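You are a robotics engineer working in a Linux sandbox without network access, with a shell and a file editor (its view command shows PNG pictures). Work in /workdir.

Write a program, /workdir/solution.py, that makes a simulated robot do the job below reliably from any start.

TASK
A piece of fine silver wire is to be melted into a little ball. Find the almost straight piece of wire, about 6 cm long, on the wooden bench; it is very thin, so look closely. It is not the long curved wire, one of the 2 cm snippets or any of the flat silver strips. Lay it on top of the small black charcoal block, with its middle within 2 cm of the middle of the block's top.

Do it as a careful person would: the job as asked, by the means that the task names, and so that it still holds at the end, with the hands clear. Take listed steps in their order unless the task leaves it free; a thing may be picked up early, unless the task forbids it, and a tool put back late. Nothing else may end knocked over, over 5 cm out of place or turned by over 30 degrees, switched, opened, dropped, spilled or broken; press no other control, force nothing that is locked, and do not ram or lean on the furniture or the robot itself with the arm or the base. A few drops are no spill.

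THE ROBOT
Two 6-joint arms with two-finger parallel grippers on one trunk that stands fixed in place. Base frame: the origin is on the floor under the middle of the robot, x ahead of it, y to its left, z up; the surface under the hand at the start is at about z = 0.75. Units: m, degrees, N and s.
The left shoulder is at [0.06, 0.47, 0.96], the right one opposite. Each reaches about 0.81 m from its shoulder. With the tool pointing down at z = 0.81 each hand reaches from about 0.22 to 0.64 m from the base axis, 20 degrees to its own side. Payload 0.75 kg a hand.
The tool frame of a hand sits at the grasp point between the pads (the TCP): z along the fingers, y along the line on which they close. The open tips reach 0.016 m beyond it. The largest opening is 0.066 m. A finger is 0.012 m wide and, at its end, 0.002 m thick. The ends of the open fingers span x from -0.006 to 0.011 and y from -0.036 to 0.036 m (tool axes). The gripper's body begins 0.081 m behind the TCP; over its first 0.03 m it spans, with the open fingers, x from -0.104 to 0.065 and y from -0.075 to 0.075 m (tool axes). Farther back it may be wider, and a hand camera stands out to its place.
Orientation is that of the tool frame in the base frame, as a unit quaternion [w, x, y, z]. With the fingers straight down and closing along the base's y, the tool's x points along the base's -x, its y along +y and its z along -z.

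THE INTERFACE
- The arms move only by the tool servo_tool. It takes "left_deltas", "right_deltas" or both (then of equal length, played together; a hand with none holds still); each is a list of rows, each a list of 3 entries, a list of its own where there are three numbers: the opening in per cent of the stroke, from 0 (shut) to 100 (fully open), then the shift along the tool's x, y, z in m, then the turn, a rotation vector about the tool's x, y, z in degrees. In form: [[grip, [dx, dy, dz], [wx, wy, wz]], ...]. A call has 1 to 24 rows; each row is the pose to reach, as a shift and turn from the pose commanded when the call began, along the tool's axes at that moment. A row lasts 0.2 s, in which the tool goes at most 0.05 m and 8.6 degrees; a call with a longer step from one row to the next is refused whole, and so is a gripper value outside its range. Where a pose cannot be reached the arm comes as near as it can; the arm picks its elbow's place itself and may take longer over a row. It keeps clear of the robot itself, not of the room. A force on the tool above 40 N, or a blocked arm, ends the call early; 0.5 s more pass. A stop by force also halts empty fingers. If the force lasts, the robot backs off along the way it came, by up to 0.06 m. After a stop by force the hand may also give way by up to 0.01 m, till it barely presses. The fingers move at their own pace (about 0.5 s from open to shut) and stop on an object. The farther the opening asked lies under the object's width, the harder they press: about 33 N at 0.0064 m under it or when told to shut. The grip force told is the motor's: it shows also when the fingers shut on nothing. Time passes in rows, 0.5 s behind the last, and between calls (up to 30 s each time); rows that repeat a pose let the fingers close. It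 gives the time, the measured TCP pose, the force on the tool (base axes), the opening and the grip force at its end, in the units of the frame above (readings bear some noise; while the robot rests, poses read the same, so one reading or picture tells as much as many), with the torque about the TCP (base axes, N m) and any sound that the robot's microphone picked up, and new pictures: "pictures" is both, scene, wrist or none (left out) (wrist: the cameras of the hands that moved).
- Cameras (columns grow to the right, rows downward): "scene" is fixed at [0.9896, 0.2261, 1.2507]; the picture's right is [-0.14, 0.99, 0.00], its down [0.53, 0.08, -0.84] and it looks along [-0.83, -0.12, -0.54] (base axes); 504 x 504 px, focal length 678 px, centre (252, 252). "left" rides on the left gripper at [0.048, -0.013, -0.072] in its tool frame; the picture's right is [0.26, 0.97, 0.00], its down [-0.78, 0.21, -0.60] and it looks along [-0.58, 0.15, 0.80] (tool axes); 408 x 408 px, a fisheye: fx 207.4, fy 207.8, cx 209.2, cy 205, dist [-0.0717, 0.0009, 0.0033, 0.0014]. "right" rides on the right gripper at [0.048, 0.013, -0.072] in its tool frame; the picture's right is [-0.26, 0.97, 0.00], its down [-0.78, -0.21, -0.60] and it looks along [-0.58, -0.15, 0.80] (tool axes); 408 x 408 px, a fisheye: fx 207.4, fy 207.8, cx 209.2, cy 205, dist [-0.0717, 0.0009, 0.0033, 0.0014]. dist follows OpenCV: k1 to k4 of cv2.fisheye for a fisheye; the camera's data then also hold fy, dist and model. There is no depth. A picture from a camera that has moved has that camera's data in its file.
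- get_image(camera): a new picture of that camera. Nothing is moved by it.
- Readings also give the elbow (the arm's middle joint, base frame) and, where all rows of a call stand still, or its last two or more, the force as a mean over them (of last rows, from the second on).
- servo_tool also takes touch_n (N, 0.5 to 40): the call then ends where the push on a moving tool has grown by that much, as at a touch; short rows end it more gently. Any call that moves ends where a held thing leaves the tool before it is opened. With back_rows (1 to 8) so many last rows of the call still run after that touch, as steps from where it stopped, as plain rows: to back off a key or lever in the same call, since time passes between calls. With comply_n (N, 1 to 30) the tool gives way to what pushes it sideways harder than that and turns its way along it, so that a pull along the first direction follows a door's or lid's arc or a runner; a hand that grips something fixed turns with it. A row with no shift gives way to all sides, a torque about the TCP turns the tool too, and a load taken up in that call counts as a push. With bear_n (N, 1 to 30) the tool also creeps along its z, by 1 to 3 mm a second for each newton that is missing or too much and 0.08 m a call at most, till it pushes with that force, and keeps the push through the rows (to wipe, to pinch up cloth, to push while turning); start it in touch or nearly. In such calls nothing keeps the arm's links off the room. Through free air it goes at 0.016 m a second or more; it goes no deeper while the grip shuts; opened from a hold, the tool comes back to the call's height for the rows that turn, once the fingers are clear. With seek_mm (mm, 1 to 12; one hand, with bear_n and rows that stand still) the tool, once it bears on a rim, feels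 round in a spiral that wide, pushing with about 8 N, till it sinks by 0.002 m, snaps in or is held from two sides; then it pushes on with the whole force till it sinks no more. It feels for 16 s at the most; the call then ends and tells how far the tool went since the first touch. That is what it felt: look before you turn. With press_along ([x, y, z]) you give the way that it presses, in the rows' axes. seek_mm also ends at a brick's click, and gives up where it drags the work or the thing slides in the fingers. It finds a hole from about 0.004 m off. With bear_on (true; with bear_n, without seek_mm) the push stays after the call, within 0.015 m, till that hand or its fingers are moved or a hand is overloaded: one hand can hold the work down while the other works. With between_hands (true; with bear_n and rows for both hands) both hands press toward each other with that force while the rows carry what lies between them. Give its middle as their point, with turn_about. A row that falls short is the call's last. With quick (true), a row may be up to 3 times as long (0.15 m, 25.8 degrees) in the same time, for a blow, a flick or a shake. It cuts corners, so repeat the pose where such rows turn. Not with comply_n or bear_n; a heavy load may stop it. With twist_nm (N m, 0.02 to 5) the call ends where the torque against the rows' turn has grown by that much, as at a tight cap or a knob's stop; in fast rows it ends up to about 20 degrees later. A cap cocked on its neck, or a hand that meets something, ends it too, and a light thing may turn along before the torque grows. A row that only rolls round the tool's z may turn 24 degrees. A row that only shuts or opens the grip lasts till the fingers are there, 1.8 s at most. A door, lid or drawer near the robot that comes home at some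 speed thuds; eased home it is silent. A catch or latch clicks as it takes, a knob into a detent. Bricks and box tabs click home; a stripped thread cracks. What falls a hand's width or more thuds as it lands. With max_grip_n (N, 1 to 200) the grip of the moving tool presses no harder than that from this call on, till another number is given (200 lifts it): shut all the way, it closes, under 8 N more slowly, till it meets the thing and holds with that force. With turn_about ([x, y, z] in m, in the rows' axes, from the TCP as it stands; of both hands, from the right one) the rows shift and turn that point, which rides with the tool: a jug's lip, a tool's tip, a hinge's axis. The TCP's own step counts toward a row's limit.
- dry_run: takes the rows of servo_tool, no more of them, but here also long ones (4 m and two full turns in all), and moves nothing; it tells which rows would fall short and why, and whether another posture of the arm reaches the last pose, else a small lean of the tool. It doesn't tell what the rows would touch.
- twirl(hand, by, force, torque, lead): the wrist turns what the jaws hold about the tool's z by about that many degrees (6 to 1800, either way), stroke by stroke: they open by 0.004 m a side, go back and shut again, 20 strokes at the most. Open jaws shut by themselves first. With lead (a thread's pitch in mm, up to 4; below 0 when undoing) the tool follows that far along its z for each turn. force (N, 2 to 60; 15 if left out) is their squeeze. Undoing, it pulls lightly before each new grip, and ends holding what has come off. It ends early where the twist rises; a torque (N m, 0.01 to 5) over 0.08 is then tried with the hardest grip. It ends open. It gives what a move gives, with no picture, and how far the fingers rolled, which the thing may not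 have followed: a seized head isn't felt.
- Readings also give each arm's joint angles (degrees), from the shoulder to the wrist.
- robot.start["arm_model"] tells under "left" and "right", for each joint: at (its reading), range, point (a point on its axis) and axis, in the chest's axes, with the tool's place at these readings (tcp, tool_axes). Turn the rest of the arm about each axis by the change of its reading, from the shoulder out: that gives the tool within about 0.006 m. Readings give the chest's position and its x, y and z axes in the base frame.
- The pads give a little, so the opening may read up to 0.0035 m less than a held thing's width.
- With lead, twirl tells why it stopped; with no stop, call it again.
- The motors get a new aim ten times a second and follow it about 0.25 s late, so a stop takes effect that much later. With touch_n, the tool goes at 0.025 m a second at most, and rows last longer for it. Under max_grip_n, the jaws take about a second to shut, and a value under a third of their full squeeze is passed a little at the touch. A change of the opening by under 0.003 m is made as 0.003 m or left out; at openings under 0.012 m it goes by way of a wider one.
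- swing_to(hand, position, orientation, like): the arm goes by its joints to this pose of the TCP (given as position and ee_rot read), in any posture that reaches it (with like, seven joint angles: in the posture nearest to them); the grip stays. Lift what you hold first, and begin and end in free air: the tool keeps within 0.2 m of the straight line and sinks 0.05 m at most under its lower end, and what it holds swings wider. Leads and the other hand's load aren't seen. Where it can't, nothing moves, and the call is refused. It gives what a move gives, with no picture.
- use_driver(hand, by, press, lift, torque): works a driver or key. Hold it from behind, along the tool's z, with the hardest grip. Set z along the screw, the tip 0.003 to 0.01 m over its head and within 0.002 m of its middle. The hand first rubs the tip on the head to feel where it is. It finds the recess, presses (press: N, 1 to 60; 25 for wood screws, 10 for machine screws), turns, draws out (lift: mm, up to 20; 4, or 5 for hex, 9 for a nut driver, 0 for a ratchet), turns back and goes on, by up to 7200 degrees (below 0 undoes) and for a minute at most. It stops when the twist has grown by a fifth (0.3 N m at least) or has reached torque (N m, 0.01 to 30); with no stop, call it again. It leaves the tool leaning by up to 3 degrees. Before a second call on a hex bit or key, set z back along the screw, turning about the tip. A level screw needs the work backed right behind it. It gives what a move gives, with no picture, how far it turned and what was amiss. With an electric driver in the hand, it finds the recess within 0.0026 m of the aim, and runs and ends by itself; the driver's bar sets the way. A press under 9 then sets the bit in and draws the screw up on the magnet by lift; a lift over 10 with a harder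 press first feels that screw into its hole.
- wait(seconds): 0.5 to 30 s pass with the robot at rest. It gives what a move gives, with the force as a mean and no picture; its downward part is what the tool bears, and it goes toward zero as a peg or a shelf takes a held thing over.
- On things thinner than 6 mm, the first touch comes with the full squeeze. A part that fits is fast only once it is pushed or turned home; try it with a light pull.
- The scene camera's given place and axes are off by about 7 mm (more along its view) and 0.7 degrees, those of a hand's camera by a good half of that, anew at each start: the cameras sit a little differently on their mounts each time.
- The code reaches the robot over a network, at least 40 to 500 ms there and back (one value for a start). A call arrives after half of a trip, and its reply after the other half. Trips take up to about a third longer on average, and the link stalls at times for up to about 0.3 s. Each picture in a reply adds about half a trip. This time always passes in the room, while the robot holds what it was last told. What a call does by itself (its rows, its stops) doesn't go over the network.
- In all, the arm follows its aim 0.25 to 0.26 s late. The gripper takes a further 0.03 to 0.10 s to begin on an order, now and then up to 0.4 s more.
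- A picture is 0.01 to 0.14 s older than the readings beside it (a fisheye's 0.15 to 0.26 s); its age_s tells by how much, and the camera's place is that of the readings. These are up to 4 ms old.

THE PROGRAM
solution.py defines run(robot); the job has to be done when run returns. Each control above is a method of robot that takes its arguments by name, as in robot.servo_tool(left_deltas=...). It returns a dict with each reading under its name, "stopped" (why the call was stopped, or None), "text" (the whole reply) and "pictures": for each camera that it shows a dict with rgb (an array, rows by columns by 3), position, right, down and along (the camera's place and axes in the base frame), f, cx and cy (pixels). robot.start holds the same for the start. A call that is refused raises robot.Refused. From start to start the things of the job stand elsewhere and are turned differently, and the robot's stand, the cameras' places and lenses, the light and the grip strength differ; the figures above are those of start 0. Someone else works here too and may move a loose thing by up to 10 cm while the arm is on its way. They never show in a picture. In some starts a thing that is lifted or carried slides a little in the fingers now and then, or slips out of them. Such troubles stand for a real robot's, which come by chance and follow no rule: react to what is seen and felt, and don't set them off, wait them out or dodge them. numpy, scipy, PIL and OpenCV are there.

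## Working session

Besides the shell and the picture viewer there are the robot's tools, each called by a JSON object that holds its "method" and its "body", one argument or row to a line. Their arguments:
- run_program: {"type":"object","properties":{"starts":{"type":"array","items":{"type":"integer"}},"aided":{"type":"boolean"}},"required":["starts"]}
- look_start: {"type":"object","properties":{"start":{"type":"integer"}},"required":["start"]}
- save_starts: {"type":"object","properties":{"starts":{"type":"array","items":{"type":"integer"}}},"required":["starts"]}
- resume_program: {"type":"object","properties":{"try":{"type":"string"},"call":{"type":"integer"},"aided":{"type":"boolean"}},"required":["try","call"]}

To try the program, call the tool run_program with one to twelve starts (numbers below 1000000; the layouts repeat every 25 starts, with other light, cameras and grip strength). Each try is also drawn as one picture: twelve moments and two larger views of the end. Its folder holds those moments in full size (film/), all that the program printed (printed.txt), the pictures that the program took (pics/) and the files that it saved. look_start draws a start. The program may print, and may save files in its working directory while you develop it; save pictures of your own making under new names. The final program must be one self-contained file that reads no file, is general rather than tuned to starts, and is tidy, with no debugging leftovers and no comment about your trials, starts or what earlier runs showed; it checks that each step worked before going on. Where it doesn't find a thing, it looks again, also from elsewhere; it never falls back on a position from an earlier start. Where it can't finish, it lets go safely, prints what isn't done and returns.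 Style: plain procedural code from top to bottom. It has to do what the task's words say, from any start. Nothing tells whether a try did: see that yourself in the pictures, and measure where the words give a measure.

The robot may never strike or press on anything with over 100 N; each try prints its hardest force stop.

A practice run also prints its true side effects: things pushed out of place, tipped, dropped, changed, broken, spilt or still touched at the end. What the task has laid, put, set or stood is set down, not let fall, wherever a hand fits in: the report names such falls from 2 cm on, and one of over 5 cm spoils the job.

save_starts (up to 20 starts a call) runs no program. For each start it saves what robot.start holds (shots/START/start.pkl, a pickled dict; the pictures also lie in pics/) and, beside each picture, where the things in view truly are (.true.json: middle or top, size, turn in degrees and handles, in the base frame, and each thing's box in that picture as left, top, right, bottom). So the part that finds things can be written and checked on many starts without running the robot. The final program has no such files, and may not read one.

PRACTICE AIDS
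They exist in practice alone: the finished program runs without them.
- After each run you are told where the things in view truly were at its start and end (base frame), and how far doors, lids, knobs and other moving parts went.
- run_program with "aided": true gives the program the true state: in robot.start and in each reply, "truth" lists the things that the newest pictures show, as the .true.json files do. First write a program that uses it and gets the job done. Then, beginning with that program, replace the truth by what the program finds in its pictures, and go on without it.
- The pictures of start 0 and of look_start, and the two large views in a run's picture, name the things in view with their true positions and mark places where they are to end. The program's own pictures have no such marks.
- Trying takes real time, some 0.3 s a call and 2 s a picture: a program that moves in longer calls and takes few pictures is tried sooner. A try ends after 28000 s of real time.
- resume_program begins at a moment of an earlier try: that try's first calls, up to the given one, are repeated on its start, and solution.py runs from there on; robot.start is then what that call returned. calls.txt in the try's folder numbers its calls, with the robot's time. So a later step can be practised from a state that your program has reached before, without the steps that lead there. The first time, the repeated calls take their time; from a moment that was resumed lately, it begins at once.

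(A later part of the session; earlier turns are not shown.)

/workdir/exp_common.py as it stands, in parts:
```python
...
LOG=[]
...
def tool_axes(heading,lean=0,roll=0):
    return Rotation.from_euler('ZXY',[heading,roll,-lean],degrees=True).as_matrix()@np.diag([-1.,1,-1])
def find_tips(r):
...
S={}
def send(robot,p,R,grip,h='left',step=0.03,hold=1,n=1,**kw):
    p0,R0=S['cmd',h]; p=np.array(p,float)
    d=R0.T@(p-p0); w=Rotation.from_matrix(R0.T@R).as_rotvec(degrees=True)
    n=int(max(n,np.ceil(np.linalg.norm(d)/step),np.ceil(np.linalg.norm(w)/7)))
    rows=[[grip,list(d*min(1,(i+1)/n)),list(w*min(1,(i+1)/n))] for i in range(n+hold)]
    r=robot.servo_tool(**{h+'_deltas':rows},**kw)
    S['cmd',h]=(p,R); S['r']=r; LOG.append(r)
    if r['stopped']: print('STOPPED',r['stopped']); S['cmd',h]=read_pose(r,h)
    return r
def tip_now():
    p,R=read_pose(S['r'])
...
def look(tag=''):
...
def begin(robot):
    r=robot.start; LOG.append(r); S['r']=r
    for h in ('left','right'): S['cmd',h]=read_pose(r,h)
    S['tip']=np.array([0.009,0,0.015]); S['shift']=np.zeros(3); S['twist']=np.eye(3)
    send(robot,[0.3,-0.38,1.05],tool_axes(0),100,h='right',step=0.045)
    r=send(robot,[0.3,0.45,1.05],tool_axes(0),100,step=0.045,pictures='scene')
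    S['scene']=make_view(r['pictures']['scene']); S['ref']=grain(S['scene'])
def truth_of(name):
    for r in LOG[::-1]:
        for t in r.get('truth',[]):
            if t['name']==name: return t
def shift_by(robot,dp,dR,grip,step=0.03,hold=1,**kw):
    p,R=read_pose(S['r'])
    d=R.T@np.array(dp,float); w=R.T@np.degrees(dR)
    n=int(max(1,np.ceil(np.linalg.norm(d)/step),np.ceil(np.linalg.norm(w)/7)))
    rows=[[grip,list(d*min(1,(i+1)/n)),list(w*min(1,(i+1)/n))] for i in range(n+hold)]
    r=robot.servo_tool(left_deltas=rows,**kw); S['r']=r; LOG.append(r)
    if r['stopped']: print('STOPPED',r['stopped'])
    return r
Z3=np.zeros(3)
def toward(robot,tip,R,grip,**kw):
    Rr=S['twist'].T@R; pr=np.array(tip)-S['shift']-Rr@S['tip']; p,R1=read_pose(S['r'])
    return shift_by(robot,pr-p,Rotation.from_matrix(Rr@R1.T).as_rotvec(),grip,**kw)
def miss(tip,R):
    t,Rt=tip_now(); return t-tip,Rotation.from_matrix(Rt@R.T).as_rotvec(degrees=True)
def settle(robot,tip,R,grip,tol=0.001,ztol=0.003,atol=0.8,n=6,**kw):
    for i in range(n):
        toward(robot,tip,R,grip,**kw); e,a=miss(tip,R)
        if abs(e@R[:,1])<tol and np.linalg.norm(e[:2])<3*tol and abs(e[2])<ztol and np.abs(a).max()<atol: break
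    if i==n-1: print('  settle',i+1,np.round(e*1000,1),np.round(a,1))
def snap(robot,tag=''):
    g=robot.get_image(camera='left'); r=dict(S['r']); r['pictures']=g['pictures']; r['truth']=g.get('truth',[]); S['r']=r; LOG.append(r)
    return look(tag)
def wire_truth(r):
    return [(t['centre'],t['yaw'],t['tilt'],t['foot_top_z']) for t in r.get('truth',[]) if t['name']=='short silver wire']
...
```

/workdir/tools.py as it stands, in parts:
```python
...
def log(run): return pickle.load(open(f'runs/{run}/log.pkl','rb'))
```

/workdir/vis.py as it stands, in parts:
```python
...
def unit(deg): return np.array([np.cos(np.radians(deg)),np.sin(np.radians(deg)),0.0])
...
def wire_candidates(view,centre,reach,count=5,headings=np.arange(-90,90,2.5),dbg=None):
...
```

{"method": "run_program", "body": {
  "starts": [7],
  "aided": true
}}

```text
start 7: the program ran to its end; ended at 289 s after 184 calls; force stops 1, the hardest at 40 N; side effects: none; picture: runs/013_start7/film.png
truly, at the start (base frame, m): short silver wire middle [0.337, 0.201, 0.75], turned -90.0 degrees; charcoal block middle [0.495, 0.158, 0.76], turned 25.0 degrees; soldering block middle [0.409, 0.556, 0.786], turned -69.0 degrees; third hand jaw middle [0.58, 0.439, 0.826], turned to -0.0 degrees (shut 0.0, open 10.0); long silver offcut middle [0.38, 0.331, 0.75], turned -90.0 degrees; short silver offcut middle [0.394, 0.328, 0.75], turned -90.0 degrees; brass tweezers arm middle [0.439, 0.327, 0.755], turned to -0.0 degrees (shut 0.0, open 4.0); brass tweezers middle [0.44, 0.321, 0.755], turned 46.0 degrees; soldering board middle [0.451, 0.565, 0.771], turned -90.0 degrees; third hand arm middle [0.59, 0.401, 0.818], turned to 0.0 degrees (shut -25.0, open 50.0); silver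 bezel strip middle [0.328, 0.304, 0.751], turned -90.0 degrees; wire rack middle [0.443, 0.576, 0.757], turned -90.0 degrees; first silver bezel strip bend middle [0.336, 0.286, 0.75], turned to 0.0 degrees (shut 0.0, open 80.0); soldering pick middle [0.434, 0.277, 0.754], turned 43.0 degrees; third hand swivel middle [0.61, 0.371, 0.818], turned to 0.0 degrees (shut -80.0, open 80.0); second silver bezel strip bend middle [0.345, 0.27, 0.75], turned to 0.0 degrees (shut 0.0, open 80.0)
truly, at the end (base frame, m): short silver wire middle [0.333, 0.199, 0.75], turned -94.0 degrees; charcoal block middle [0.495, 0.158, 0.76], turned 25.0 degrees; fourth silver bezel strip bend middle [0.358, 0.241, 0.752], turned to 0.0 degrees (shut 0.0, open 80.0); third silver bezel strip bend middle [0.352, 0.254, 0.751], turned to 0.0 degrees (shut 0.0, open 80.0); second silver bezel strip bend middle [0.345, 0.27, 0.75], turned to 0.0 degrees (shut 0.0, open 80.0); first silver bezel strip bend middle [0.336, 0.286, 0.75], turned to 0.0 degrees (shut 0.0, open 80.0); silver bezel strip middle [0.328, 0.304, 0.751], turned -90.0 degrees; soldering pick middle [0.434, 0.277, 0.754], turned 43.0 degrees; thin silver offcut middle [0.447, 0.186, 0.75], turned -90.0 degrees; silver star plate middle [0.47, 0.215, 0.75], turned -90.0 degrees; silver star plate middle [0.464, 0.243, 0.75], turned -90.0 degrees; long silver offcut middle [0.38, 0.331, 0.75], turned -90.0 degrees; short silver offcut middle [0.394, 0.328, 0.75], turned -90.0 degrees; brass tweezers middle [0.44, 0.321, 0.755], turned 46.0 degrees; brass tweezers arm middle [0.439, 0.327, 0.755], turned to -0.0 degrees (shut 0.0, open 4.0); silver star plate middle [0.487, 0.276, 0.75], turned -90.0 degrees
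truly, parts that move: third hand jaw turns from 0 (shut) to 10 (open) degrees: -0 at the start, -0 to -0 on the way, -0 at the end; brass tweezers arm turns from 0 (shut) to 4 (open) degrees: -0 at the start, -0 to -0 on the way, -0 at the end; third hand arm turns from -25 (shut) to 50 (open) degrees: 0 at the start, 0 to 0 on the way, 0 at the end; first silver bezel strip bend turns from 0 (shut) to 80 (open) degrees: 0 at the start, 0 to 0 on the way, 0 at the end; third hand swivel turns from -80 (shut) to 80 (open) degrees: 0 at the start, 0 to 0 on the way, 0 at the end; second silver bezel strip bend turns from 0 (shut) to 80 (open) degrees: 0 at the start, 0 to 0 on the way, 0 at the end; torch igniter button slides from 0 (shut) to 5 (open) mm: -0 at the start, -0 to -0 on the way, -0 at the end; torch gas knob turns from 0 (shut) to 120 (open) degrees: 0 at the start, 0 to 0 on the way, 0 at the end
205, 0.75], -89.0, 0, [0.75, 0.751])
    shut gap 0.0028 F 3.2 [-3.3, -1.0, 17.3] [0.3247, 0.1924, 0.7646] ([0.329, 0.204, 0.75], -89.0, 0, [0.75, 0.751])
    up [(25.2, 0.766, -3.6), (25.7, 0.7715, -9.2), (25.9, 0.783, -10.0), (25.3, 0.7944, -9.5)]
    lifted gap 0.0 F 25.6 [-1.4, 1.1, -9.6] [0.3214, 0.2014, 0.8149] ([0.325, 0.202, 0.75], -44.0, 180, [0.75, 0.751])
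=== {'press': 15, 'pre': 12, 'force': 7.5}
    narrow gap 0.008 F 0.0 [-0.2, -1.0, 4.5] [0.3255, 0.1922, 0.7655] ([0.325, 0.202, 0.75], -44.0, 180, [0.75, 0.751])
    press gap 0.0085 F 1.9 [-5.4, 4.1, 24.1] [0.3266, 0.192, 0.7649] ([0.325, 0.202, 0.75], -44.0, 180, [0.75, 0.751])
STOPPED stopped in row 2 (left hand): the force on the tool passed its limit at 40 N (the readings are from after the stop); the commanded pose is now the measured one
    shut gap 0.0 F 0.0 [3.3, -1.7, 1.7] [0.3254, 0.1905, 0.7658] ([0.326, 0.203, 0.752], -75.0, 71, [0.732, 0.773])
    up [(0.1, 0.7687, -9.5), (0.0, 0.7796, -8.7), (0.0, 0.7915, -9.3), (0.1, 0.8027, -10.4)]
    lifted gap 0.0 F 0.0 [-1.1, 2.4, -9.9] [0.3186, 0.1954, 0.8228] ([0.326, 0.204, 0.75], -90.0, 0, [0.75, 0.751])
=== {'press': 2, 'pre': 12, 'force': 4}
    narrow gap 0.008 F 0.0 [-5.1, 4.5, 5.1] [0.3215, 0.1924, 0.7649] ([0.326, 0.204, 0.75], -90.0, 0, [0.75, 0.751])
    press gap 0.008 F 0.8 [-7.6, 6.7, 10.6] [0.3217, 0.1924, 0.7648] ([0.326, 0.204, 0.75], -90.0, 0, [0.75, 0.751])
    shut gap 0.0007 F 1.9 [-6.2, 4.4, 12.7] [0.3204, 0.191, 0.7648] ([0.324, 0.203, 0.753], -86.0, 26, [0.743, 0.763])
    up [(1.5, 0.765, -4.9), (0.8, 0.7725, -10.0), (1.2, 0.784, -9.9), (1.6, 0.7953, -9.0)]
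    lifted gap 0.0007 F 1.6 [-2.8, 1.2, -9.6] [0.3147, 0.1994, 0.8156] ([0.317, 0.212, 0.803], -87.0, 25, [0.793, 0.814])
    HELD
    released gap 0.0053 F 0.1 [-1.8, 0.8, -9.9] [0.3181, 0.1952, 0.8016] ([0.328, 0.201, 0.75], -89.0, 0, [0.75, 0.751])
=== {'press': 6, 'pre': 12, 'force': 7, 'lean': 8}
    narrow gap 0.0087 F 0.1 [-4.7, 3.0, 4.7] [0.3292, 0.1822, 0.7718] ([0.328, 0.201, 0.75], -89.0, 0, [0.75, 0.751])
    press gap 0.0092 F 1.1 [-12.8, 11.7, 16.1] [0.3296, 0.182, 0.7673] ([0.328, 0.201, 0.75], -89.0, 0, [0.75, 0.751])
    shut gap 0.0 F 25.4 [-10.3, 9.2, 10.5] [0.3305, 0.1788, 0.7674] ([0.333, 0.199, 0.75], -94.0, 0, [0.75, 0.751])
    up [(25.9, 0.7672, -7.2), (25.5, 0.7741, -10.4), (26.0, 0.7862, -9.9), (25.6, 0.7972, -10.6)]
    lifted gap 0.0 F 26.0 [-2.0, 1.6, -10.7] [0.3249, 0.1859, 0.8171] ([0.333, 0.199, 0.75], -94.0, 0, [0.75, 0.751])
```

```bash
cd /workdir; cat $(ls -d runs/*|tail -1)/printed.txt | head -24
```

```text
look survey 335 347 shift [10.7 10.   2. ] twist [ 0.7  2.4 -0.1] tip [0.4263 0.0643 0.9297]
free 9 [(2, (0.0, 8.3), 8.2), (4, (0.0, 6.8), 6.5), (6, (0.0, 5.9), 6.7), (7.5, (0.0, 6.3), 6.2), (10, (0.0, 5.8), 6.4), (15, (0.0, 6.3), 6.1)]
free 12 [(2, (0.0, 0.1), 0.1), (4, (0.0, 0.0), 0.0), (6, (0.0, 0.1), 0.0), (7.5, (0.0, 0.1), 0.0), (10, (0.0, 0.0), 0.2), (15, (0.0, 0.1), 0.0)]
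free 18 [(2, (0.0, 0.0), 0.1), (4, (0.0002, 0.0), 0.0), (6, (0.0, 25.5), 26.1), (7.5, (0.0, 0.0), 0.0), (10, (0.0, 0.0), 0.1), (15, (0.0, 0.0), 0.1)]
free 40 [(2, (0.0, 19.4), 19.3), (4, (0.0, 19.6), 19.1), (6, (0.0, 19.3), 19.3), (7.5, (0.0, 6.2), 6.5), (10, (0.0, 6.8), 6.8), (15, (0.0, 17.2), 17.7)]
=== {'press': 10, 'pre': 12, 'force': 7}
    narrow gap 0.008 F 0.6 [-3.1, 2.0, 5.6] [0.3336, 0.189, 0.765] ([0.337, 0.201, 0.75], -90.0, 0, [0.75, 0.751])
    press gap 0.0083 F 1.6 [-4.6, 4.2, 17.9] [0.3338, 0.189, 0.7648] ([0.337, 0.201, 0.75], -90.0, 0, [0.75, 0.751])
    shut gap 0.0 F 25.9 [-5.4, 3.4, 20.4] [0.3321, 0.1873, 0.7656] ([0.336, 0.199, 0.75], -90.0, 1, [0.75, 0.751])
    up [(25.5, 0.7658, -0.9), (26.2, 0.768, -9.9), (25.6, 0.7792, -9.5), (26.1, 0.791, -9.4)]
    lifted gap 0.0 F 26.1 [-2.5, 1.9, -9.6] [0.3265, 0.1975, 0.8106] ([0.334, 0.203, 0.75], -90.0, 0, [0.75, 0.751])
=== {'press': 4, 'pre': 12, 'force': 7}
    narrow gap 0.008 F 0.0 [1.1, -0.1, 4.4] [0.3307, 0.1915, 0.7665] ([0.334, 0.203, 0.75], -90.0, 0, [0.75, 0.751])
    press gap 0.008 F 0.5 [-1.0, 1.5, 12.9] [0.3303, 0.1917, 0.765] ([0.334, 0.203, 0.75], -90.0, 0, [0.75, 0.751])
    shut gap 0.0 F 29.1 [-4.2, 2.4, 13.2] [0.3303, 0.1894, 0.7656] ([0.334, 0.202, 0.75], -88.0, 4, [0.748, 0.753])
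    up [(25.6, 0.7659, -3.7), (25.8, 0.7717, -9.4), (25.8, 0.7842, -8.9), (25.3, 0.7954, -9.6)]
    lifted gap 0.0 F 26.0 [-1.4, 2.0, -10.3] [0.3226, 0.1992, 0.8141] ([0.331, 0.205, 0.75], -89.0, 0, [0.75, 0.751])
=== {'press': 4, 'pre': 18, 'force': 5}
    narrow gap 0.012 F 0.0 [-3.4, 3.8, 4.6] [0.3275, 0.1932, 0.7661] ([0.331, 0.205, 0.75], -89.0, 0, [0.75, 0.751])
    press gap 0.0122 F 1.0 [-6.2, 4.4, 13.4] [0.3272, 0.1936, 0.7648] ([0.331, 0.205, 0.75], -89.0, 0, [0.75, 0.751])
    shut gap 0.0028 F 3.2 [-3.3, -1.0, 17.3] [0.3247, 0.1924, 0.7646] ([0.329, 0.204, 0.75], -89.0, 0, [0.75, 0.751])
    up [(25.2, 0.766, -3.6), (25.7, 0.7715, -9.2), (25.9, 0.783, -10.0), (25.3, 0.7944, -9.5)]
    lifted gap 0.0 F 25.6 [-1.4, 1.1, -9.6] [0.3214, 0.2014, 0.8149] ([0.325, 0.202, 0.75], -44.0, 180, [0.75, 0.751])
=== {'press': 15, 'pre': 12, 'force': 7.5}
```

```bash
cd /workdir; cat > exp9.py <<'EOF'
def trial(robot):
    S['r']=robot.start
    def g(grip,hold=0,**kw):
        t=S['r']['clock']; r=shift_by(robot,Z3,Z3,grip,hold=hold,**kw); return (r['left_finger_gap'],r['left_finger_force'],round(r['clock']-t,1))
    for pre in (8,9,10,11,12,13,14,15,16,18,21):
        out=[]
        for f,hold in ((1,0),(1,3),(4,0),(4,3),(4,3),(7,0),(12,0),(12,3)):
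            a=g(pre,hold=1); b=g(0,hold=hold,max_grip_n=f); out.append('%.1f/%4.1f/%.1f'%(b[0]*1000,b[1],b[2]))
        print('%2d %.1f'%(pre,a[0]*1000),' '.join(out))
EOF
(cat vis.py exp_common.py exp9.py) > solution.py
```

```text
(no output)
```

{"method": "run_program", "body": {
  "starts": [7,2],
  "aided": true
}}

```text
start 7: the program ran to its end; ended at 220 s after 176 calls; force stops 0; side effects: none; picture: runs/014_start7/film.png
truly, at the start (base frame, m): short silver wire middle [0.337, 0.201, 0.75], turned -90.0 degrees; charcoal block middle [0.495, 0.158, 0.76], turned 25.0 degrees; soldering block middle [0.409, 0.556, 0.786], turned -69.0 degrees; third hand jaw middle [0.58, 0.439, 0.826], turned to -0.0 degrees (shut 0.0, open 10.0); long silver offcut middle [0.38, 0.331, 0.75], turned -90.0 degrees; short silver offcut middle [0.394, 0.328, 0.75], turned -90.0 degrees; brass tweezers arm middle [0.439, 0.327, 0.755], turned to -0.0 degrees (shut 0.0, open 4.0); brass tweezers middle [0.44, 0.321, 0.755], turned 46.0 degrees; soldering board middle [0.451, 0.565, 0.771], turned -90.0 degrees; third hand arm middle [0.59, 0.401, 0.818], turned to 0.0 degrees (shut -25.0, open 50.0); silver bezel strip middle [0.328, 0.304, 0.751], turned -90.0 degrees; wire rack middle [0.443, 0.576, 0.757], turned -90.0 degrees; first silver bezel strip bend middle [0.336, 0.286, 0.75], turned to 0.0 degrees (shut 0.0, open 80.0); soldering pick middle [0.434, 0.277, 0.754], turned 43.0 degrees; third hand swivel middle [0.61, 0.371, 0.818], turned to 0.0 degrees (shut -80.0, open 80.0); second silver bezel strip bend middle [0.345, 0.27, 0.75], turned to 0.0 degrees (shut 0.0, open 80.0)
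truly, at the end (base frame, m): short silver wire middle [0.337, 0.201, 0.75], turned -90.0 degrees; charcoal block middle [0.495, 0.158, 0.76], turned 25.0 degrees; soldering block middle [0.409, 0.556, 0.786], turned -69.0 degrees; third hand jaw middle [0.58, 0.439, 0.826], turned to -0.0 degrees (shut 0.0, open 10.0); long silver offcut middle [0.38, 0.331, 0.75], turned -90.0 degrees; short silver offcut middle [0.394, 0.328, 0.75], turned -90.0 degrees; brass tweezers arm middle [0.439, 0.327, 0.755], turned to -0.0 degrees (shut 0.0, open 4.0); brass tweezers middle [0.44, 0.321, 0.755], turned 46.0 degrees; soldering board middle [0.451, 0.565, 0.771], turned -90.0 degrees; third hand arm middle [0.59, 0.401, 0.818], turned to 0.0 degrees (shut -25.0, open 50.0); silver bezel strip middle [0.328, 0.304, 0.751], turned -90.0 degrees; wire rack middle [0.443, 0.576, 0.757], turned -90.0 degrees; first silver bezel strip bend middle [0.336, 0.286, 0.75], turned to 0.0 degrees (shut 0.0, open 80.0); soldering pick middle [0.434, 0.277, 0.754], turned 43.0 degrees; third hand swivel middle [0.61, 0.371, 0.818], turned to 0.0 degrees (shut -80.0, open 80.0); second silver bezel strip bend middle [0.345, 0.27, 0.75], turned to 0.0 degrees (shut 0.0, open 80.0)
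truly, parts that move: third hand jaw turns from 0 (shut) to 10 (open) degrees: -0 at the start, -0 to -0 on the way, -0 at the end; brass tweezers arm turns from 0 (shut) to 4 (open) degrees: -0 at the start, -0 to -0 on the way, -0 at the end; third hand arm turns from -25 (shut) to 50 (open) degrees: 0 at the start, 0 to 0 on the way, 0 at the end; first silver bezel strip bend turns from 0 (shut) to 80 (open) degrees: 0 at the start, 0 to 0 on the way, 0 at the end; third hand swivel turns from -80 (shut) to 80 (open) degrees: 0 at the start, 0 to 0 on the way, 0 at the end; second silver bezel strip bend turns from 0 (shut) to 80 (open) degrees: 0 at the start, 0 to 0 on the way, 0 at the end
 8 6.0 0.0/ 7.9/1.0 0.0/ 6.1/1.4 0.0/ 6.1/1.0 0.0/ 6.1/1.4 0.0/ 6.2/1.4 0.0/ 6.5/1.0 0.0/ 5.8/1.4 0.0/ 6.4/1.6
 9 6.0 0.0/ 6.2/1.0 0.0/ 6.2/1.6 0.0/ 6.4/1.0 0.0/ 6.5/1.6 0.0/ 6.3/1.4 0.0/ 6.0/1.0 0.0/ 6.5/0.8 0.0/ 6.2/1.6
10 6.0 0.0/ 6.2/0.8 0.0/ 6.5/1.4 0.0/ 6.7/1.0 0.0/ 6.5/1.4 0.0/ 5.9/1.4 0.0/ 6.6/0.8 0.0/ 6.0/1.0 0.0/ 6.8/1.6
11 8.0 0.0/ 0.1/1.0 0.0/ 0.2/1.7 0.0/ 0.1/1.0 0.0/ 0.0/1.6 0.0/ 0.0/1.6 0.0/ 0.0/1.0 0.0/ 0.0/1.0 0.0/ 0.1/1.6
12 8.0 0.0/ 0.0/1.0 0.0/ 0.1/1.4 0.0/ 0.0/0.8 0.0/ 0.1/1.6 0.0/ 0.1/1.6 0.0/ 0.0/1.0 0.0/ 0.0/1.0 0.0/ 0.0/1.6
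13 8.0 0.0/ 0.1/1.0 0.2/ 0.1/1.6 0.7/ 0.1/0.8 0.0/24.2/1.6 0.0/ 0.1/1.6 0.0/ 0.0/0.9 0.0/ 0.1/0.8 0.0/ 0.1/1.6
14 9.9 0.0/19.7/1.0 0.0/19.0/1.8 0.0/17.1/1.0 0.0/19.5/1.6 0.0/19.4/1.4 0.0/19.3/0.8 0.0/16.8/1.0 0.0/19.4/1.6
15 9.9 0.0/19.2/1.2 0.0/19.2/1.6 0.0/18.7/1.0 0.0/16.9/1.6 0.0/19.6/1.6 0.0/19.7/1.0 0.0/ 9.0/1.0 0.0/19.9/1.6
16 11.0 0.0/ 5.9/1.2 0.0/ 6.2/1.8 0.0/ 6.3/1.0 0.0/ 6.4/1.6 0.0/ 5.5/1.6 0.0/ 0.0/1.0 0.0/ 6.7/1.0 0.0/ 6.4/1.6
18 12.0 0.2/ 0.1/1.0 0.9/ 0.1/1.6 0.0/ 0.1/1.0 0.0/ 0.0/1.8 0.0/ 0.0/1.8 0.0/ 0.1/1.2 0.0/ 0.0/1.0 0.0/ 0.0/1.6
21 14.0 0.0/19.4/1.4 0.0/19.5/2.0 0.0/19.1/1.5 0.0/19.1/2.0 0.0/19.0/2.0 0.0/ 6.7/1.2 0.0/ 0.0/1.2 0.0/ 6.8/1.9

start 2: the program ran to its end; ended at 268 s after 176 calls; force stops 0; side effects: none; picture: runs/014_start2/film.png
truly, at the start (base frame, m): short silver wire middle [0.354, 0.12, 0.75], turned -90.0 degrees; charcoal block middle [0.488, 0.017, 0.76], turned -32.0 degrees; third hand jaw middle [0.58, 0.339, 0.826], turned to -0.0 degrees (shut 0.0, open 10.0); third hand arm middle [0.59, 0.301, 0.818], turned to 0.0 degrees (shut -25.0, open 50.0); third hand swivel middle [0.61, 0.271, 0.818], turned to 0.0 degrees (shut -80.0, open 80.0); brass tweezers arm middle [0.439, 0.227, 0.755], turned to -0.0 degrees (shut 0.0, open 4.0); brass tweezers middle [0.44, 0.221, 0.755], turned 46.0 degrees; soldering block middle [0.409, 0.456, 0.786], turned -69.0 degrees; short silver offcut middle [0.394, 0.228, 0.75], turned -90.0 degrees; long silver offcut middle [0.38, 0.231, 0.75], turned -90.0 degrees; soldering board middle [0.451, 0.465, 0.771], turned -90.0 degrees; third hand stand middle [0.611, 0.272, 0.781], turned -90.0 degrees; silver star plate middle [0.487, 0.176, 0.75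], turned -90.0 degrees; torch igniter button middle [0.585, -0.075, 0.897], slid to -0.0 (shut 0.0, open 0.005); soldering pick middle [0.434, 0.177, 0.754], turned 43.0 degrees; wire rack middle [0.443, 0.476, 0.757], turned -90.0 degrees
truly, at the end (base frame, m): short silver wire middle [0.354, 0.12, 0.75], turned -90.0 degrees; charcoal block middle [0.488, 0.017, 0.76], turned -32.0 degrees; third hand jaw middle [0.58, 0.339, 0.826], turned to -0.0 degrees (shut 0.0, open 10.0); third hand arm middle [0.59, 0.301, 0.818], turned to 0.0 degrees (shut -25.0, open 50.0); third hand swivel middle [0.61, 0.271, 0.818], turned to 0.0 degrees (shut -80.0, open 80.0); brass tweezers arm middle [0.439, 0.227, 0.755], turned to -0.0 degrees (shut 0.0, open 4.0); brass tweezers middle [0.44, 0.221, 0.755], turned 46.0 degrees; soldering block middle [0.409, 0.456, 0.786], turned -69.0 degrees; short silver offcut middle [0.394, 0.228, 0.75], turned -90.0 degrees; long silver offcut middle [0.38, 0.231, 0.75], turned -90.0 degrees; soldering board middle [0.451, 0.465, 0.771], turned -90.0 degrees; third hand stand middle [0.611, 0.272, 0.781], turned -90.0 degrees; silver star plate middle [0.487, 0.176, 0.75], turned -90.0 degrees; torch igniter button middle [0.585, -0.075, 0.897], slid to -0.0 (shut 0.0, open 0.005); soldering pick middle [0.434, 0.177, 0.754], turned 43.0 degrees; wire rack middle [0.443, 0.476, 0.757], turned -90.0 degrees
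truly, parts that move: third hand jaw turns from 0 (shut) to 10 (open) degrees: -0 at the start, -0 to -0 on the way, -0 at the end; third hand arm turns from -25 (shut) to 50 (open) degrees: 0 at the start, 0 to 0 on the way, 0 at the end; third hand swivel turns from -80 (shut) to 80 (open) degrees: 0 at the start, 0 to 0 on the way, 0 at the end; brass tweezers arm turns from 0 (shut) to 4 (open) degrees: -0 at the start, -0 to -0 on the way, -0 at the end; torch igniter button slides from 0 (shut) to 5 (open) mm: -0 at the start, -0 to -0 on the way, -0 at the end
 8 6.1 0.0/11.6/1.3 0.0/ 6.6/1.7 0.0/ 6.8/1.5 0.0/ 6.5/1.8 0.0/ 5.7/2.2 0.0/ 6.4/1.3 0.0/ 6.3/1.1 0.0/ 6.0/1.8
 9 6.1 0.0/ 5.9/1.2 0.0/ 6.0/1.9 0.0/ 6.2/1.1 0.0/ 6.8/1.8 0.0/ 6.5/1.9 0.0/ 6.6/1.1 0.0/ 6.4/1.1 0.0/ 5.9/1.9
10 6.1 0.0/ 6.1/1.2 0.0/ 6.9/1.8 0.0/ 6.6/1.2 0.0/ 6.0/1.7 0.0/ 6.3/1.7 0.0/ 6.8/1.1 0.0/ 6.6/1.1 0.0/ 6.4/1.8
11 8.0 0.0/ 0.1/1.2 0.0/ 0.0/2.0 0.0/ 0.0/1.3 0.0/ 0.0/1.7 0.0/ 0.0/2.1 0.0/ 0.0/1.1 0.0/25.4/1.3 0.0/26.2/1.7
12 8.0 0.0/ 0.1/1.3 0.0/ 0.1/1.8 0.0/ 0.1/1.3 0.0/ 0.1/1.9 0.0/ 0.1/1.9 0.0/ 0.0/1.1 0.0/ 0.1/1.1 0.0/ 0.1/1.7
13 8.0 0.0/ 0.1/1.3 0.0/ 0.0/2.3 0.0/ 0.1/1.3 0.0/ 0.0/1.9 0.0/ 0.0/1.8 0.0/ 0.2/1.1 0.0/ 0.0/1.3 0.0/ 0.1/1.9
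14 9.9 0.0/18.9/1.5 0.0/19.0/2.1 0.0/18.1/1.3 0.0/18.8/2.0 0.0/18.9/1.8 0.0/17.5/1.3 0.0/19.1/1.5 0.0/18.4/1.8
15 9.9 0.0/19.6/1.4 0.0/19.4/2.2 0.0/17.1/1.3 0.0/18.1/1.8 0.0/18.7/1.8 0.0/18.7/1.3 0.0/15.2/1.3 0.0/14.8/1.8
16 10.9 0.0/ 6.5/1.5 0.0/ 6.4/2.0 0.0/ 5.9/1.3 0.0/ 6.5/1.9 0.0/ 6.6/2.1 0.0/ 5.7/1.5 0.0/ 6.0/1.3 0.0/ 6.5/2.0
18 12.2 0.0/ 0.0/1.5 0.0/ 0.1/2.1 1.0/ 0.2/1.3 0.3/ 0.0/1.9 0.6/ 0.0/2.1 0.0/ 0.0/1.3 0.3/ 0.1/1.3 0.0/25.4/1.9
21 14.1 0.0/19.5/1.7 0.0/19.2/2.2 0.0/19.1/1.6 0.0/19.2/2.3 0.0/19.2/2.2 0.0/ 4.8/1.5 0.0/ 4.8/1.5 0.0/ 6.5/2.3
```

```bash
cd /workdir; cat > exp10.py <<'EOF'
def st(r):
    w=wire_truth(r)
    return '%.1f/%4.1f z%.1f Fz%3.0f'%(r['left_finger_gap']*1000,r['left_finger_force'],r['left_position'][2]*1000-750,r['left_contact_force'][2])+(' w%d t%d'%(round(w[0][0][2]*1000-750),w[0][2]) if w else ' none')
def trial(robot):
    begin(robot)
    r=toward(robot,[0.42,0.05,0.93],tool_axes(-45,10),100,hold=3,pictures='wrist'); t=find_tips(r); S['tip']=t[0]; look('survey')
    off=None
    key=tuple(truth_of('charcoal block')['centre'][:2])
    for c_ in CASES.get(key,CASES[0]):
        lean,pre,force,press,along,unload=[c_.get(k,d) for k,d in (('lean',0),('pre',9),('force',2),('press',1),('along',0),('unload',0))]
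        t=truth_of('short silver wire'); c=np.array(t['centre'],float); hd=(t['yaw']+(23.5 if t['tilt']<90 else -23.5)+150)%180-150
        at=c+(0 if off is None else off)
        toward(robot,[at[0],at[1],0.82],tool_axes(hd,lean),60)
        settle(robot,[at[0],at[1],0.785],tool_axes(hd,lean),60,tol=0.004,ztol=0.005,atol=3); v=snap(robot,'hover')
        w=wire_candidates(v,at,0.055,1,hd+np.arange(-8,9,1.))[0]
        if w['score']<0.4 or np.linalg.norm(w['at']-at)>0.025: print('no wire',w); return
        at=w['at']; hd=w['heading']; R=tool_axes(hd+c_.get('skew',0),lean); off=at-c
        g=at+unit(hd)*(along+(-0.006 if abs(lean)<1 else -0.012 if lean<0 else 0))
        dz=0.012*np.sin(np.radians(max(0,-lean)))
        settle(robot,[g[0],g[1],0.765+dz],R,pre,step=0.01); snap(robot,'low')
        settle(robot,[g[0],g[1],0.755+dz],R,pre,step=0.005)
        r=shift_by(robot,Z3,Z3,pre,hold=7,bear_n=press); out=[st(r)]
        if unload: r=shift_by(robot,[0,0,unload],Z3,pre,step=0.003); out.append(st(r))
        e,a=miss(np.array([g[0],g[1],0.75]),R); out.append('off %.1f h %.1f'%(1000*e@unit(hd+90),1000*e[2]))
        r=shift_by(robot,Z3,Z3,0,hold=0,max_grip_n=force); out.append('SHUT '+st(r))
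        r=shift_by(robot,[0,0,0.06],Z3,0,step=0.005,hold=2,pictures='wrist'); out.append('UP '+st(r))
        held=r['left_finger_gap']>0.0003 or (wire_truth(r) and wire_truth(r)[0][0][2]>0.755)
        print(c_,'\n     ',' | '.join(out),'HELD' if held else '')
        if held:
            settle(robot,[g[0],g[1],0.755+dz],R,0,step=0.005,tol=0.002)
            r=shift_by(robot,Z3,Z3,0,hold=5,bear_n=1)
            r=shift_by(robot,Z3,Z3,9,hold=1)
            r=shift_by(robot,[0,0,0.05],Z3,9,step=0.01,hold=2)
        r=shift_by(robot,Z3,Z3,60,hold=1,pictures='wrist')
        if not wire_truth(r): 
            r=robot.get_image(camera='scene'); LOG.append(r); print('scene',wire_truth(r))
            if not wire_truth(r): return
EOF
(cat vis.py exp_common.py; echo 'CASES={0:[dict(pre=9),dict(pre=9,unload=.007),dict(pre=12),dict(pre=12,unload=.007)]*2+[dict(pre=p,lean=l,unload=.007) for l in (10,20,30) for p in (12,9)]}'; cat exp10.py) > solution.py
```

```text
(no output)
```

{"method": "run_program", "body": {
  "starts": [7,3],
  "aided": true
}}

```text
start 7: the program ran to its end; ended at 42 s after 27 calls; force stops 0; side effects: wire short on the floor; wire short was dropped, not set down; picture: runs/015_start7/film.png
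truly, at the start (base frame, m): short silver wire middle [0.337, 0.201, 0.75], turned -90.0 degrees; charcoal block middle [0.495, 0.158, 0.76], turned 25.0 degrees; soldering block middle [0.409, 0.556, 0.786], turned -69.0 degrees; third hand jaw middle [0.58, 0.439, 0.826], turned to -0.0 degrees (shut 0.0, open 10.0); long silver offcut middle [0.38, 0.331, 0.75], turned -90.0 degrees; short silver offcut middle [0.394, 0.328, 0.75], turned -90.0 degrees; brass tweezers arm middle [0.439, 0.327, 0.755], turned to -0.0 degrees (shut 0.0, open 4.0); brass tweezers middle [0.44, 0.321, 0.755], turned 46.0 degrees; soldering board middle [0.451, 0.565, 0.771], turned -90.0 degrees; third hand arm middle [0.59, 0.401, 0.818], turned to 0.0 degrees (shut -25.0, open 50.0); silver bezel strip middle [0.328, 0.304, 0.751], turned -90.0 degrees; wire rack middle [0.443, 0.576, 0.757], turned -90.0 degrees; first silver bezel strip bend middle [0.336, 0.286, 0.75], turned to 0.0 degrees (shut 0.0, open 80.0); soldering pick middle [0.434, 0.277, 0.754], turned 43.0 degrees; third hand swivel middle [0.61, 0.371, 0.818], turned to 0.0 degrees (shut -80.0, open 80.0); second silver bezel strip bend middle [0.345, 0.27, 0.75], turned to 0.0 degrees (shut 0.0, open 80.0)
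truly, at the end (base frame, m): charcoal block middle [0.495, 0.158, 0.76], turned 25.0 degrees; fourth silver bezel strip bend middle [0.358, 0.241, 0.752], turned to 0.0 degrees (shut 0.0, open 80.0); third silver bezel strip bend middle [0.352, 0.254, 0.751], turned to 0.0 degrees (shut 0.0, open 80.0); second silver bezel strip bend middle [0.345, 0.27, 0.75], turned to 0.0 degrees (shut 0.0, open 80.0); first silver bezel strip bend middle [0.336, 0.286, 0.75], turned to 0.0 degrees (shut 0.0, open 80.0); silver bezel strip middle [0.328, 0.304, 0.751], turned -90.0 degrees; soldering pick middle [0.434, 0.277, 0.754], turned 43.0 degrees; thin silver offcut middle [0.447, 0.186, 0.75], turned -90.0 degrees; long silver offcut middle [0.38, 0.331, 0.75], turned -90.0 degrees; short silver offcut middle [0.394, 0.328, 0.75], turned -90.0 degrees; silver star plate middle [0.464, 0.243, 0.75], turned -90.0 degrees; silver star plate middle [0.47, 0.215, 0.75], turned -90.0 degrees; brass tweezers middle [0.44, 0.321, 0.755], turned 46.0 degrees; brass tweezers arm middle [0.439, 0.327, 0.755], turned to -0.0 degrees (shut 0.0, open 4.0); silver star plate middle [0.487, 0.276, 0.75], turned -90.0 degrees; butane blowtorch middle [0.585, 0.041, 0.821], turned -90.0 degrees
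truly, parts that move: third hand jaw turns from 0 (shut) to 10 (open) degrees: -0 at the start, -0 to -0 on the way, -0 at the end; brass tweezers arm turns from 0 (shut) to 4 (open) degrees: -0 at the start, -0 to -0 on the way, -0 at the end; third hand arm turns from -25 (shut) to 50 (open) degrees: 0 at the start, 0 to 0 on the way, 0 at the end; first silver bezel strip bend turns from 0 (shut) to 80 (open) degrees: 0 at the start, 0 to 0 on the way, 0 at the end; third hand swivel turns from -80 (shut) to 80 (open) degrees: 0 at the start, 0 to 0 on the way, 0 at the end; second silver bezel strip bend turns from 0 (shut) to 80 (open) degrees: 0 at the start, 0 to 0 on the way, 0 at the end; torch igniter button slides from 0 (shut) to 5 (open) mm: -0 at the start, -0 to -0 on the way, -0 at the end; torch gas knob turns from 0 (shut) to 120 (open) degrees: 0 at the start, 0 to 0 on the way, 0 at the end
look survey 335 347 shift [10.7 10.   2. ] twist [ 0.7  2.4 -0.1] tip [0.4263 0.0643 0.9297]
{'pre': 9} 
      6.0/ 0.1 z15.5 Fz  6 w0 t0 | off -0.2 h 1.5 | SHUT 0.0/ 6.5 z15.6 Fz 13 w0 t1 | UP 0.0/ 6.4 z58.6 Fz-10 w0 t0 
{'pre': 9, 'unload': 0.007} 
      6.4/ 0.1 z15.5 Fz  6 w0 t0 | 6.4/ 0.0 z15.3 Fz -2 w0 t0 | off -1.1 h 2.0 | SHUT 0.0/ 4.0 z15.6 Fz -2 w-731 t120 | UP 0.0/ 4.2 z66.0 Fz -8 none 
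scene []

start 3: the program ran to its end; ended at 198 s after 134 calls; force stops 0; side effects: wire short on the floor; wire short was dropped, not set down; picture: runs/015_start3/film.png
truly, at the start (base frame, m): short silver wire middle [0.345, -0.005, 0.75], turned -90.0 degrees; charcoal block middle [0.613, 0.098, 0.76], turned 179.0 degrees; silver bezel strip middle [0.328, 0.204, 0.751], turned -90.0 degrees; long silver offcut middle [0.38, 0.231, 0.75], turned -90.0 degrees; first silver bezel strip bend middle [0.336, 0.186, 0.75], turned to 0.0 degrees (shut 0.0, open 80.0); short silver offcut middle [0.394, 0.228, 0.75], turned -90.0 degrees; second silver bezel strip bend middle [0.345, 0.17, 0.75], turned to 0.0 degrees (shut 0.0, open 80.0); brass tweezers middle [0.44, 0.221, 0.755], turned 46.0 degrees; third silver bezel strip bend middle [0.352, 0.154, 0.751], turned to 0.0 degrees (shut 0.0, open 80.0); brass tweezers arm middle [0.439, 0.227, 0.755], turned to -0.0 degrees (shut 0.0, open 4.0); fourth silver bezel strip bend middle [0.358, 0.141, 0.752], turned to 0.0 degrees (shut 0.0, open 80.0); soldering pick middle [0.434, 0.177, 0.754], turned 43.0 degrees; silver star plate middle [0.464, 0.143, 0.75], turned -90.0 degrees; silver star plate middle [0.487, 0.176, 0.75], turned -90.0 degrees; torch igniter button middle [0.585, -0.075, 0.897], slid to -0.0 (shut 0.0, open 0.005); torch gas knob middle [0.585, -0.1, 0.875], turned to 0.0 degrees (shut 0.0, open 120.0)
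truly, at the end (base frame, m): charcoal block middle [0.613, 0.098, 0.76], turned 179.0 degrees; second long silver wire bend middle [0.415, 0.029, 0.75], turned to -0.0 degrees (shut 0.0, open 80.0); first long silver wire bend middle [0.417, 0.064, 0.75], turned to -0.0 degrees (shut 0.0, open 80.0); long silver wire middle [0.403, 0.096, 0.75], turned -90.0 degrees; thin silver offcut middle [0.447, 0.086, 0.75], turned -90.0 degrees; fourth silver bezel strip bend middle [0.358, 0.141, 0.752], turned to 0.0 degrees (shut 0.0, open 80.0); silver star plate middle [0.47, 0.115, 0.75], turned -90.0 degrees; red stone middle [0.475, 0.114, 0.752], turned -60.0 degrees; soldering pick middle [0.434, 0.177, 0.754], turned 43.0 degrees; purple stone middle [0.466, 0.142, 0.752], turned -90.0 degrees; silver star plate middle [0.464, 0.143, 0.75], turned -90.0 degrees; brass tweezers middle [0.44, 0.221, 0.755], turned 46.0 degrees; silver star plate middle [0.487, 0.176, 0.75], turned -90.0 degrees; long silver offcut middle [0.38, 0.231, 0.75], turned -90.0 degrees; butane blowtorch middle [0.585, -0.059, 0.821], turned -90.0 degrees; brass tweezers arm middle [0.439, 0.227, 0.755], turned to -0.0 degrees (shut 0.0, open 4.0)
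truly, parts that move: first silver bezel strip bend turns from 0 (shut) to 80 (open) degrees: 0 at the start, 0 to 0 on the way, 0 at the end; second silver bezel strip bend turns from 0 (shut) to 80 (open) degrees: 0 at the start, 0 to 0 on the way, 0 at the end; third silver bezel strip bend turns from 0 (shut) to 80 (open) degrees: 0 at the start, 0 to 0 on the way, 0 at the end; brass tweezers arm turns from 0 (shut) to 4 (open) degrees: -0 at the start, -0 to -0 on the way, -0 at the end; fourth silver bezel strip bend turns from 0 (shut) to 80 (open) degrees: 0 at the start, 0 to 0 on the way, 0 at the end; torch igniter button slides from 0 (shut) to 5 (open) mm: -0 at the start, -0 to -0 on the way, -0 at the end; torch gas knob turns from 0 (shut) to 120 (open) degrees: 0 at the start, 0 to 0 on the way, 0 at the end; third hand jaw turns from 0 (shut) to 10 (open) degrees: -0 at the start, -0 to -0 on the way, -0 at the end
look survey 360 392 shift [ 2.4 -1.8 -4.7] twist [-0.7  0.7  1.2] tip [0.4201 0.0576 0.9371]
{'pre': 9} 
      6.1/ 0.2 z16.1 Fz  7 w0 t0 | off 0.6 h 1.0 | SHUT 0.0/11.4 z16.6 Fz  7 w1 t26 | UP 0.0/ 5.9 z49.1 Fz -8 w0 t0 
{'pre': 9, 'unload': 0.007} 
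      6.1/ 0.0 z16.2 Fz  8 w0 t0 | 6.1/ 0.0 z16.2 Fz -0 w0 t0 | off -0.4 h 1.5 | SHUT 0.0/ 6.4 z16.7 Fz  1 w1 t5 | UP 0.0/ 6.3 z56.9 Fz -8 w0 t0 
STOPPED stopped in row 4 (left hand): the held thing left the tool; the commanded pose is now the measured one
{'pre': 12} 
      8.0/ 0.0 z16.2 Fz  9 w0 t0 | off -0.3 h 1.1 | SHUT 0.6/ 2.2 z16.3 Fz  6 w0 t0 | UP 0.0/ 0.1 z21.6 Fz  1 w0 t180 
STOPPED stopped in row 7 (left hand): the held thing left the tool; the commanded pose is now the measured one
{'pre': 12, 'unload': 0.007} 
      8.0/ 0.1 z16.0 Fz  8 w0 t180 | 8.0/ 0.1 z16.1 Fz  0 w0 t180 | off 1.0 h 1.7 | SHUT 0.6/ 2.0 z16.2 Fz  1 w1 t161 | UP 0.2/ 0.0 z26.9 Fz -0 w0 t180 
{'pre': 9} 
      6.5/ 0.0 z16.1 Fz  9 w0 t180 | off 0.5 h 1.0 | SHUT 0.0/ 9.0 z16.4 Fz 10 w1 t170 | UP 0.0/ 4.5 z48.5 Fz -8 w0 t180 
  settle 6 [-1.1  0.9 -3.4] [0.2 0.3 0.1]
{'pre': 9, 'unload': 0.007} 
      6.1/ 0.0 z16.7 Fz -0 w0 t180 | 6.1/ 0.1 z16.8 Fz -4 w0 t180 | off -0.5 h 1.8 | SHUT 0.0/ 6.8 z17.1 Fz -2 w0 t180 | UP 0.0/ 6.2 z65.3 Fz -8 w0 t180 
{'pre': 12} 
      8.0/ 0.0 z16.2 Fz  9 w0 t180 | off 0.7 h 2.0 | SHUT 0.0/ 0.0 z16.5 Fz  9 w2 t99 | UP 0.0/ 0.1 z46.8 Fz -9 w0 t0 
  settle 6 [ 0.4  1.7 -2. ] [0.3 0.2 0.3]
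{'pre': 12, 'unload': 0.007} 
      8.0/ 0.1 z17.5 Fz  1 w0 t0 | 8.0/ 0.1 z17.5 Fz -4 w0 t0 | off 1.4 h 2.7 | SHUT 0.0/ 0.2 z17.6 Fz -3 w0 t0 | UP 0.0/ 0.0 z65.7 Fz -8 w0 t0 
{'pre': 12, 'lean': 10, 'unload': 0.007} 
      8.0/ 0.0 z17.3 Fz  9 w0 t0 | 8.0/ 0.0 z17.5 Fz  2 w0 t0 | off -0.1 h 1.3 | SHUT 0.0/ 0.1 z17.7 Fz  2 w-676 t132 | UP 0.0/ 0.1 z57.1 Fz -9 none 
scene []
```

```bash
cd /workdir; python -c "
from tools import *
for run in ('015_start7','015_start3','013_start7'):
    L=log(run); print(run); last=None
    for i,r in enumerate(L):
        w=[(t['centre'],t['yaw'],t['tilt'],t['foot_top_z']) for t in r.get('truth',[]) if t['name']=='short silver wire']
        if w and (w[0][2] not in (0,180) or w[0][0][2]!=0.75) or (w and r.get('stopped')): print(i,r.get('left_position'),r.get('left_finger_gap'),r.get('left_finger_force'),w[0], r.get('sound'))
print(L[-3]['text'])
"
```

```text
015_start7
12 [0.3334, 0.1881, 0.7656] 0.0 6.5 ([0.337, 0.2, 0.75], -90.0, 1, [0.749, 0.751]) None
24 [0.3296, 0.1906, 0.7656] 0.0 4.0 ([-0.918, -0.019, 0.019], -124.0, 120, [0.003, 0.036]) None
015_start3
15 [0.3428, -0.0075, 0.7666] 0.0 11.4 ([0.344, -0.006, 0.751], -89.0, 26, [0.742, 0.761]) None
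28 [0.3422, -0.0083, 0.7667] 0.0 6.4 ([0.344, -0.007, 0.751], -90.0, 5, [0.748, 0.753]) None
46 [0.3406, -0.008, 0.7716] 0.0 0.1 ([0.34, -0.007, 0.75], -36.0, 180, [0.75, 0.751]) None
59 [0.346, -0.0074, 0.7662] 0.0006 2.0 ([0.342, -0.006, 0.751], -39.0, 161, [0.744, 0.759]) None
60 [0.3423, -0.0023, 0.7769] 0.0002 0.0 ([0.341, -0.005, 0.75], -39.0, 180, [0.75, 0.751]) None
72 [0.3446, -0.0062, 0.7664] 0.0 9.0 ([0.34, -0.005, 0.751], -39.0, 170, [0.746, 0.755]) None
101 [0.344, -0.006, 0.7665] 0.0 0.0 ([0.342, -0.003, 0.752], -61.0, 99, [0.731, 0.774]) None
131 [0.3438, -0.0056, 0.7677] 0.0 0.1 ([0.215, 0.137, 0.074], -31.0, 132, [0.052, 0.096]) None
013_start7
86 [0.3321, 0.1873, 0.7656] 0.0 25.9 ([0.336, 0.199, 0.75], -90.0, 1, [0.75, 0.751]) None
103 [0.3303, 0.1894, 0.7656] 0.0 29.1 ([0.334, 0.202, 0.75], -88.0, 4, [0.748, 0.753]) None
137 [0.3254, 0.1905, 0.7658] 0.0 0.0 ([0.326, 0.203, 0.752], -75.0, 71, [0.732, 0.773]) None
138 [0.3223, 0.1932, 0.7687] 0.0 0.1 ([0.325, 0.204, 0.752], -78.0, 64, [0.733, 0.771]) None
154 [0.3204, 0.191, 0.7648] 0.0007 1.9 ([0.324, 0.203, 0.753], -86.0, 26, [0.743, 0.763]) None
155 [0.3183, 0.1944, 0.765] 0.0007 1.5 ([0.322, 0.206, 0.753], -86.0, 25, [0.743, 0.764]) None
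156 [0.317, 0.1966, 0.7725] 0.0007 0.8 ([0.32, 0.209, 0.761], -86.0, 25, [0.75, 0.771]) None
157 [0.3164, 0.1975, 0.784] 0.0007 1.2 ([0.319, 0.21, 0.772], -86.0, 25, [0.761, 0.783]) None
158 [0.316, 0.1979, 0.7953] 0.0007 1.6 ([0.319, 0.21, 0.784], -86.0, 25, [0.773, 0.794]) None
159 [0.3147, 0.1994, 0.8156] 0.0007 1.6 ([0.317, 0.212, 0.803], -87.0, 25, [0.793, 0.814]) None
160 [0.3288, 0.1848, 0.7845] 0.0007 1.7 ([0.333, 0.196, 0.772], -86.0, 26, [0.762, 0.781]) None
161 [0.3259, 0.1878, 0.7708] 0.0007 1.2 ([0.329, 0.2, 0.758], -86.0, 26, [0.748, 0.768]) None
162 [0.3246, 0.1887, 0.7678] 0.0007 0.9 ([0.328, 0.201, 0.756], -86.0, 26, [0.746, 0.766]) None
clock: 285.9
left_position: [0.3259, 0.1852, 0.7862]
left_ee_rot: [0.072, 0.538, 0.839, -0.031]
left_contact_force: [-1.0, 0.5, -9.9]
left_torque: [-0.26, -0.17, 0.06]
left_finger_gap: 0.0
left_finger_force: 26.0
left_joint angles: [46.2, 22.2, 0.0, 118.4, 2.8, 30.6, -21.5]
left_elbow: [0.1771, 0.348, 1.2147]
right_position: [0.2989, -0.381, 1.0489]
right_ee_rot: [0.0, 0.0, 1.0, 0.009]
right_contact_force: [-0.2, 0.3, 0.8]
right_torque: [0.03, -0.01, -0.04]
right_finger_gap: 0.066
right_finger_force: 0.1
right_joint angles: [19.7, -19.9, 0.0, 112.6, 1.0, 87.0, 19.6]
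right_elbow: [0.0159, -0.4859, 1.2619]
left joints allow a turn about the tool's z of: [150.0, -190.0]
chest position: [-0.0, 0.0, 0.96]
chest axes: [[1.0, 0.0, 0.0], [0.0, 1.0, 0.0], [0.0, 0.0, 1.0]]
stops so far: 1, the hardest at 40 N
```

```bash
cd /workdir; python - <<'EOF'
s=open('exp10.py').read()
s=s.replace("""        r=shift_by(robot,Z3,Z3,pre,hold=7,bear_n=press); out=[st(r)]
""","""        for k in range(4):
            z=S['r']['left_position'][2]; r=shift_by(robot,Z3,Z3,pre,hold=5,bear_n=press)
            if z-r['left_position'][2]<0.00025 and r['left_contact_force'][2]>5: break
        out=[st(r)]
""")
s=s.replace("""        r=shift_by(robot,[0,0,0.06],Z3,0,step=0.005,hold=2,pictures='wrist'); out.append('UP '+st(r))
""","""        r=shift_by(robot,[0,0,0.010],Z3,0,step=0.005,hold=0); out.append(st(r))
        r=shift_by(robot,[0,0,0.010],Z3,0,step=0.005,hold=0); out.append(st(r))
        r=shift_by(robot,[0,0,0.03],Z3,0,step=0.005,hold=0); out.append('UP '+st(r))
""")
s=s.replace("print(c_,'\\n     ',","print(list(c_.values()),")
open('exp10.py','w').write(s)
s=open('exp_common.py').read()
s=s.replace("if r['stopped']: print('STOPPED',r['stopped'])\n    return r\nZ3","if r['stopped']: print('STOPPED',r['stopped'][:70])\n    return r\nZ3")
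open('exp_common.py','w').write(s)
EOF
(cat vis.py exp_common.py; echo 'CASES={0:[dict(pre=12,force=6,press=1),dict(pre=12,force=6,press=3,unload=.003),dict(pre=12,force=6,press=1,along=0.012)]*4}'; cat exp10.py) > solution.py
```

```text
(no output)
```

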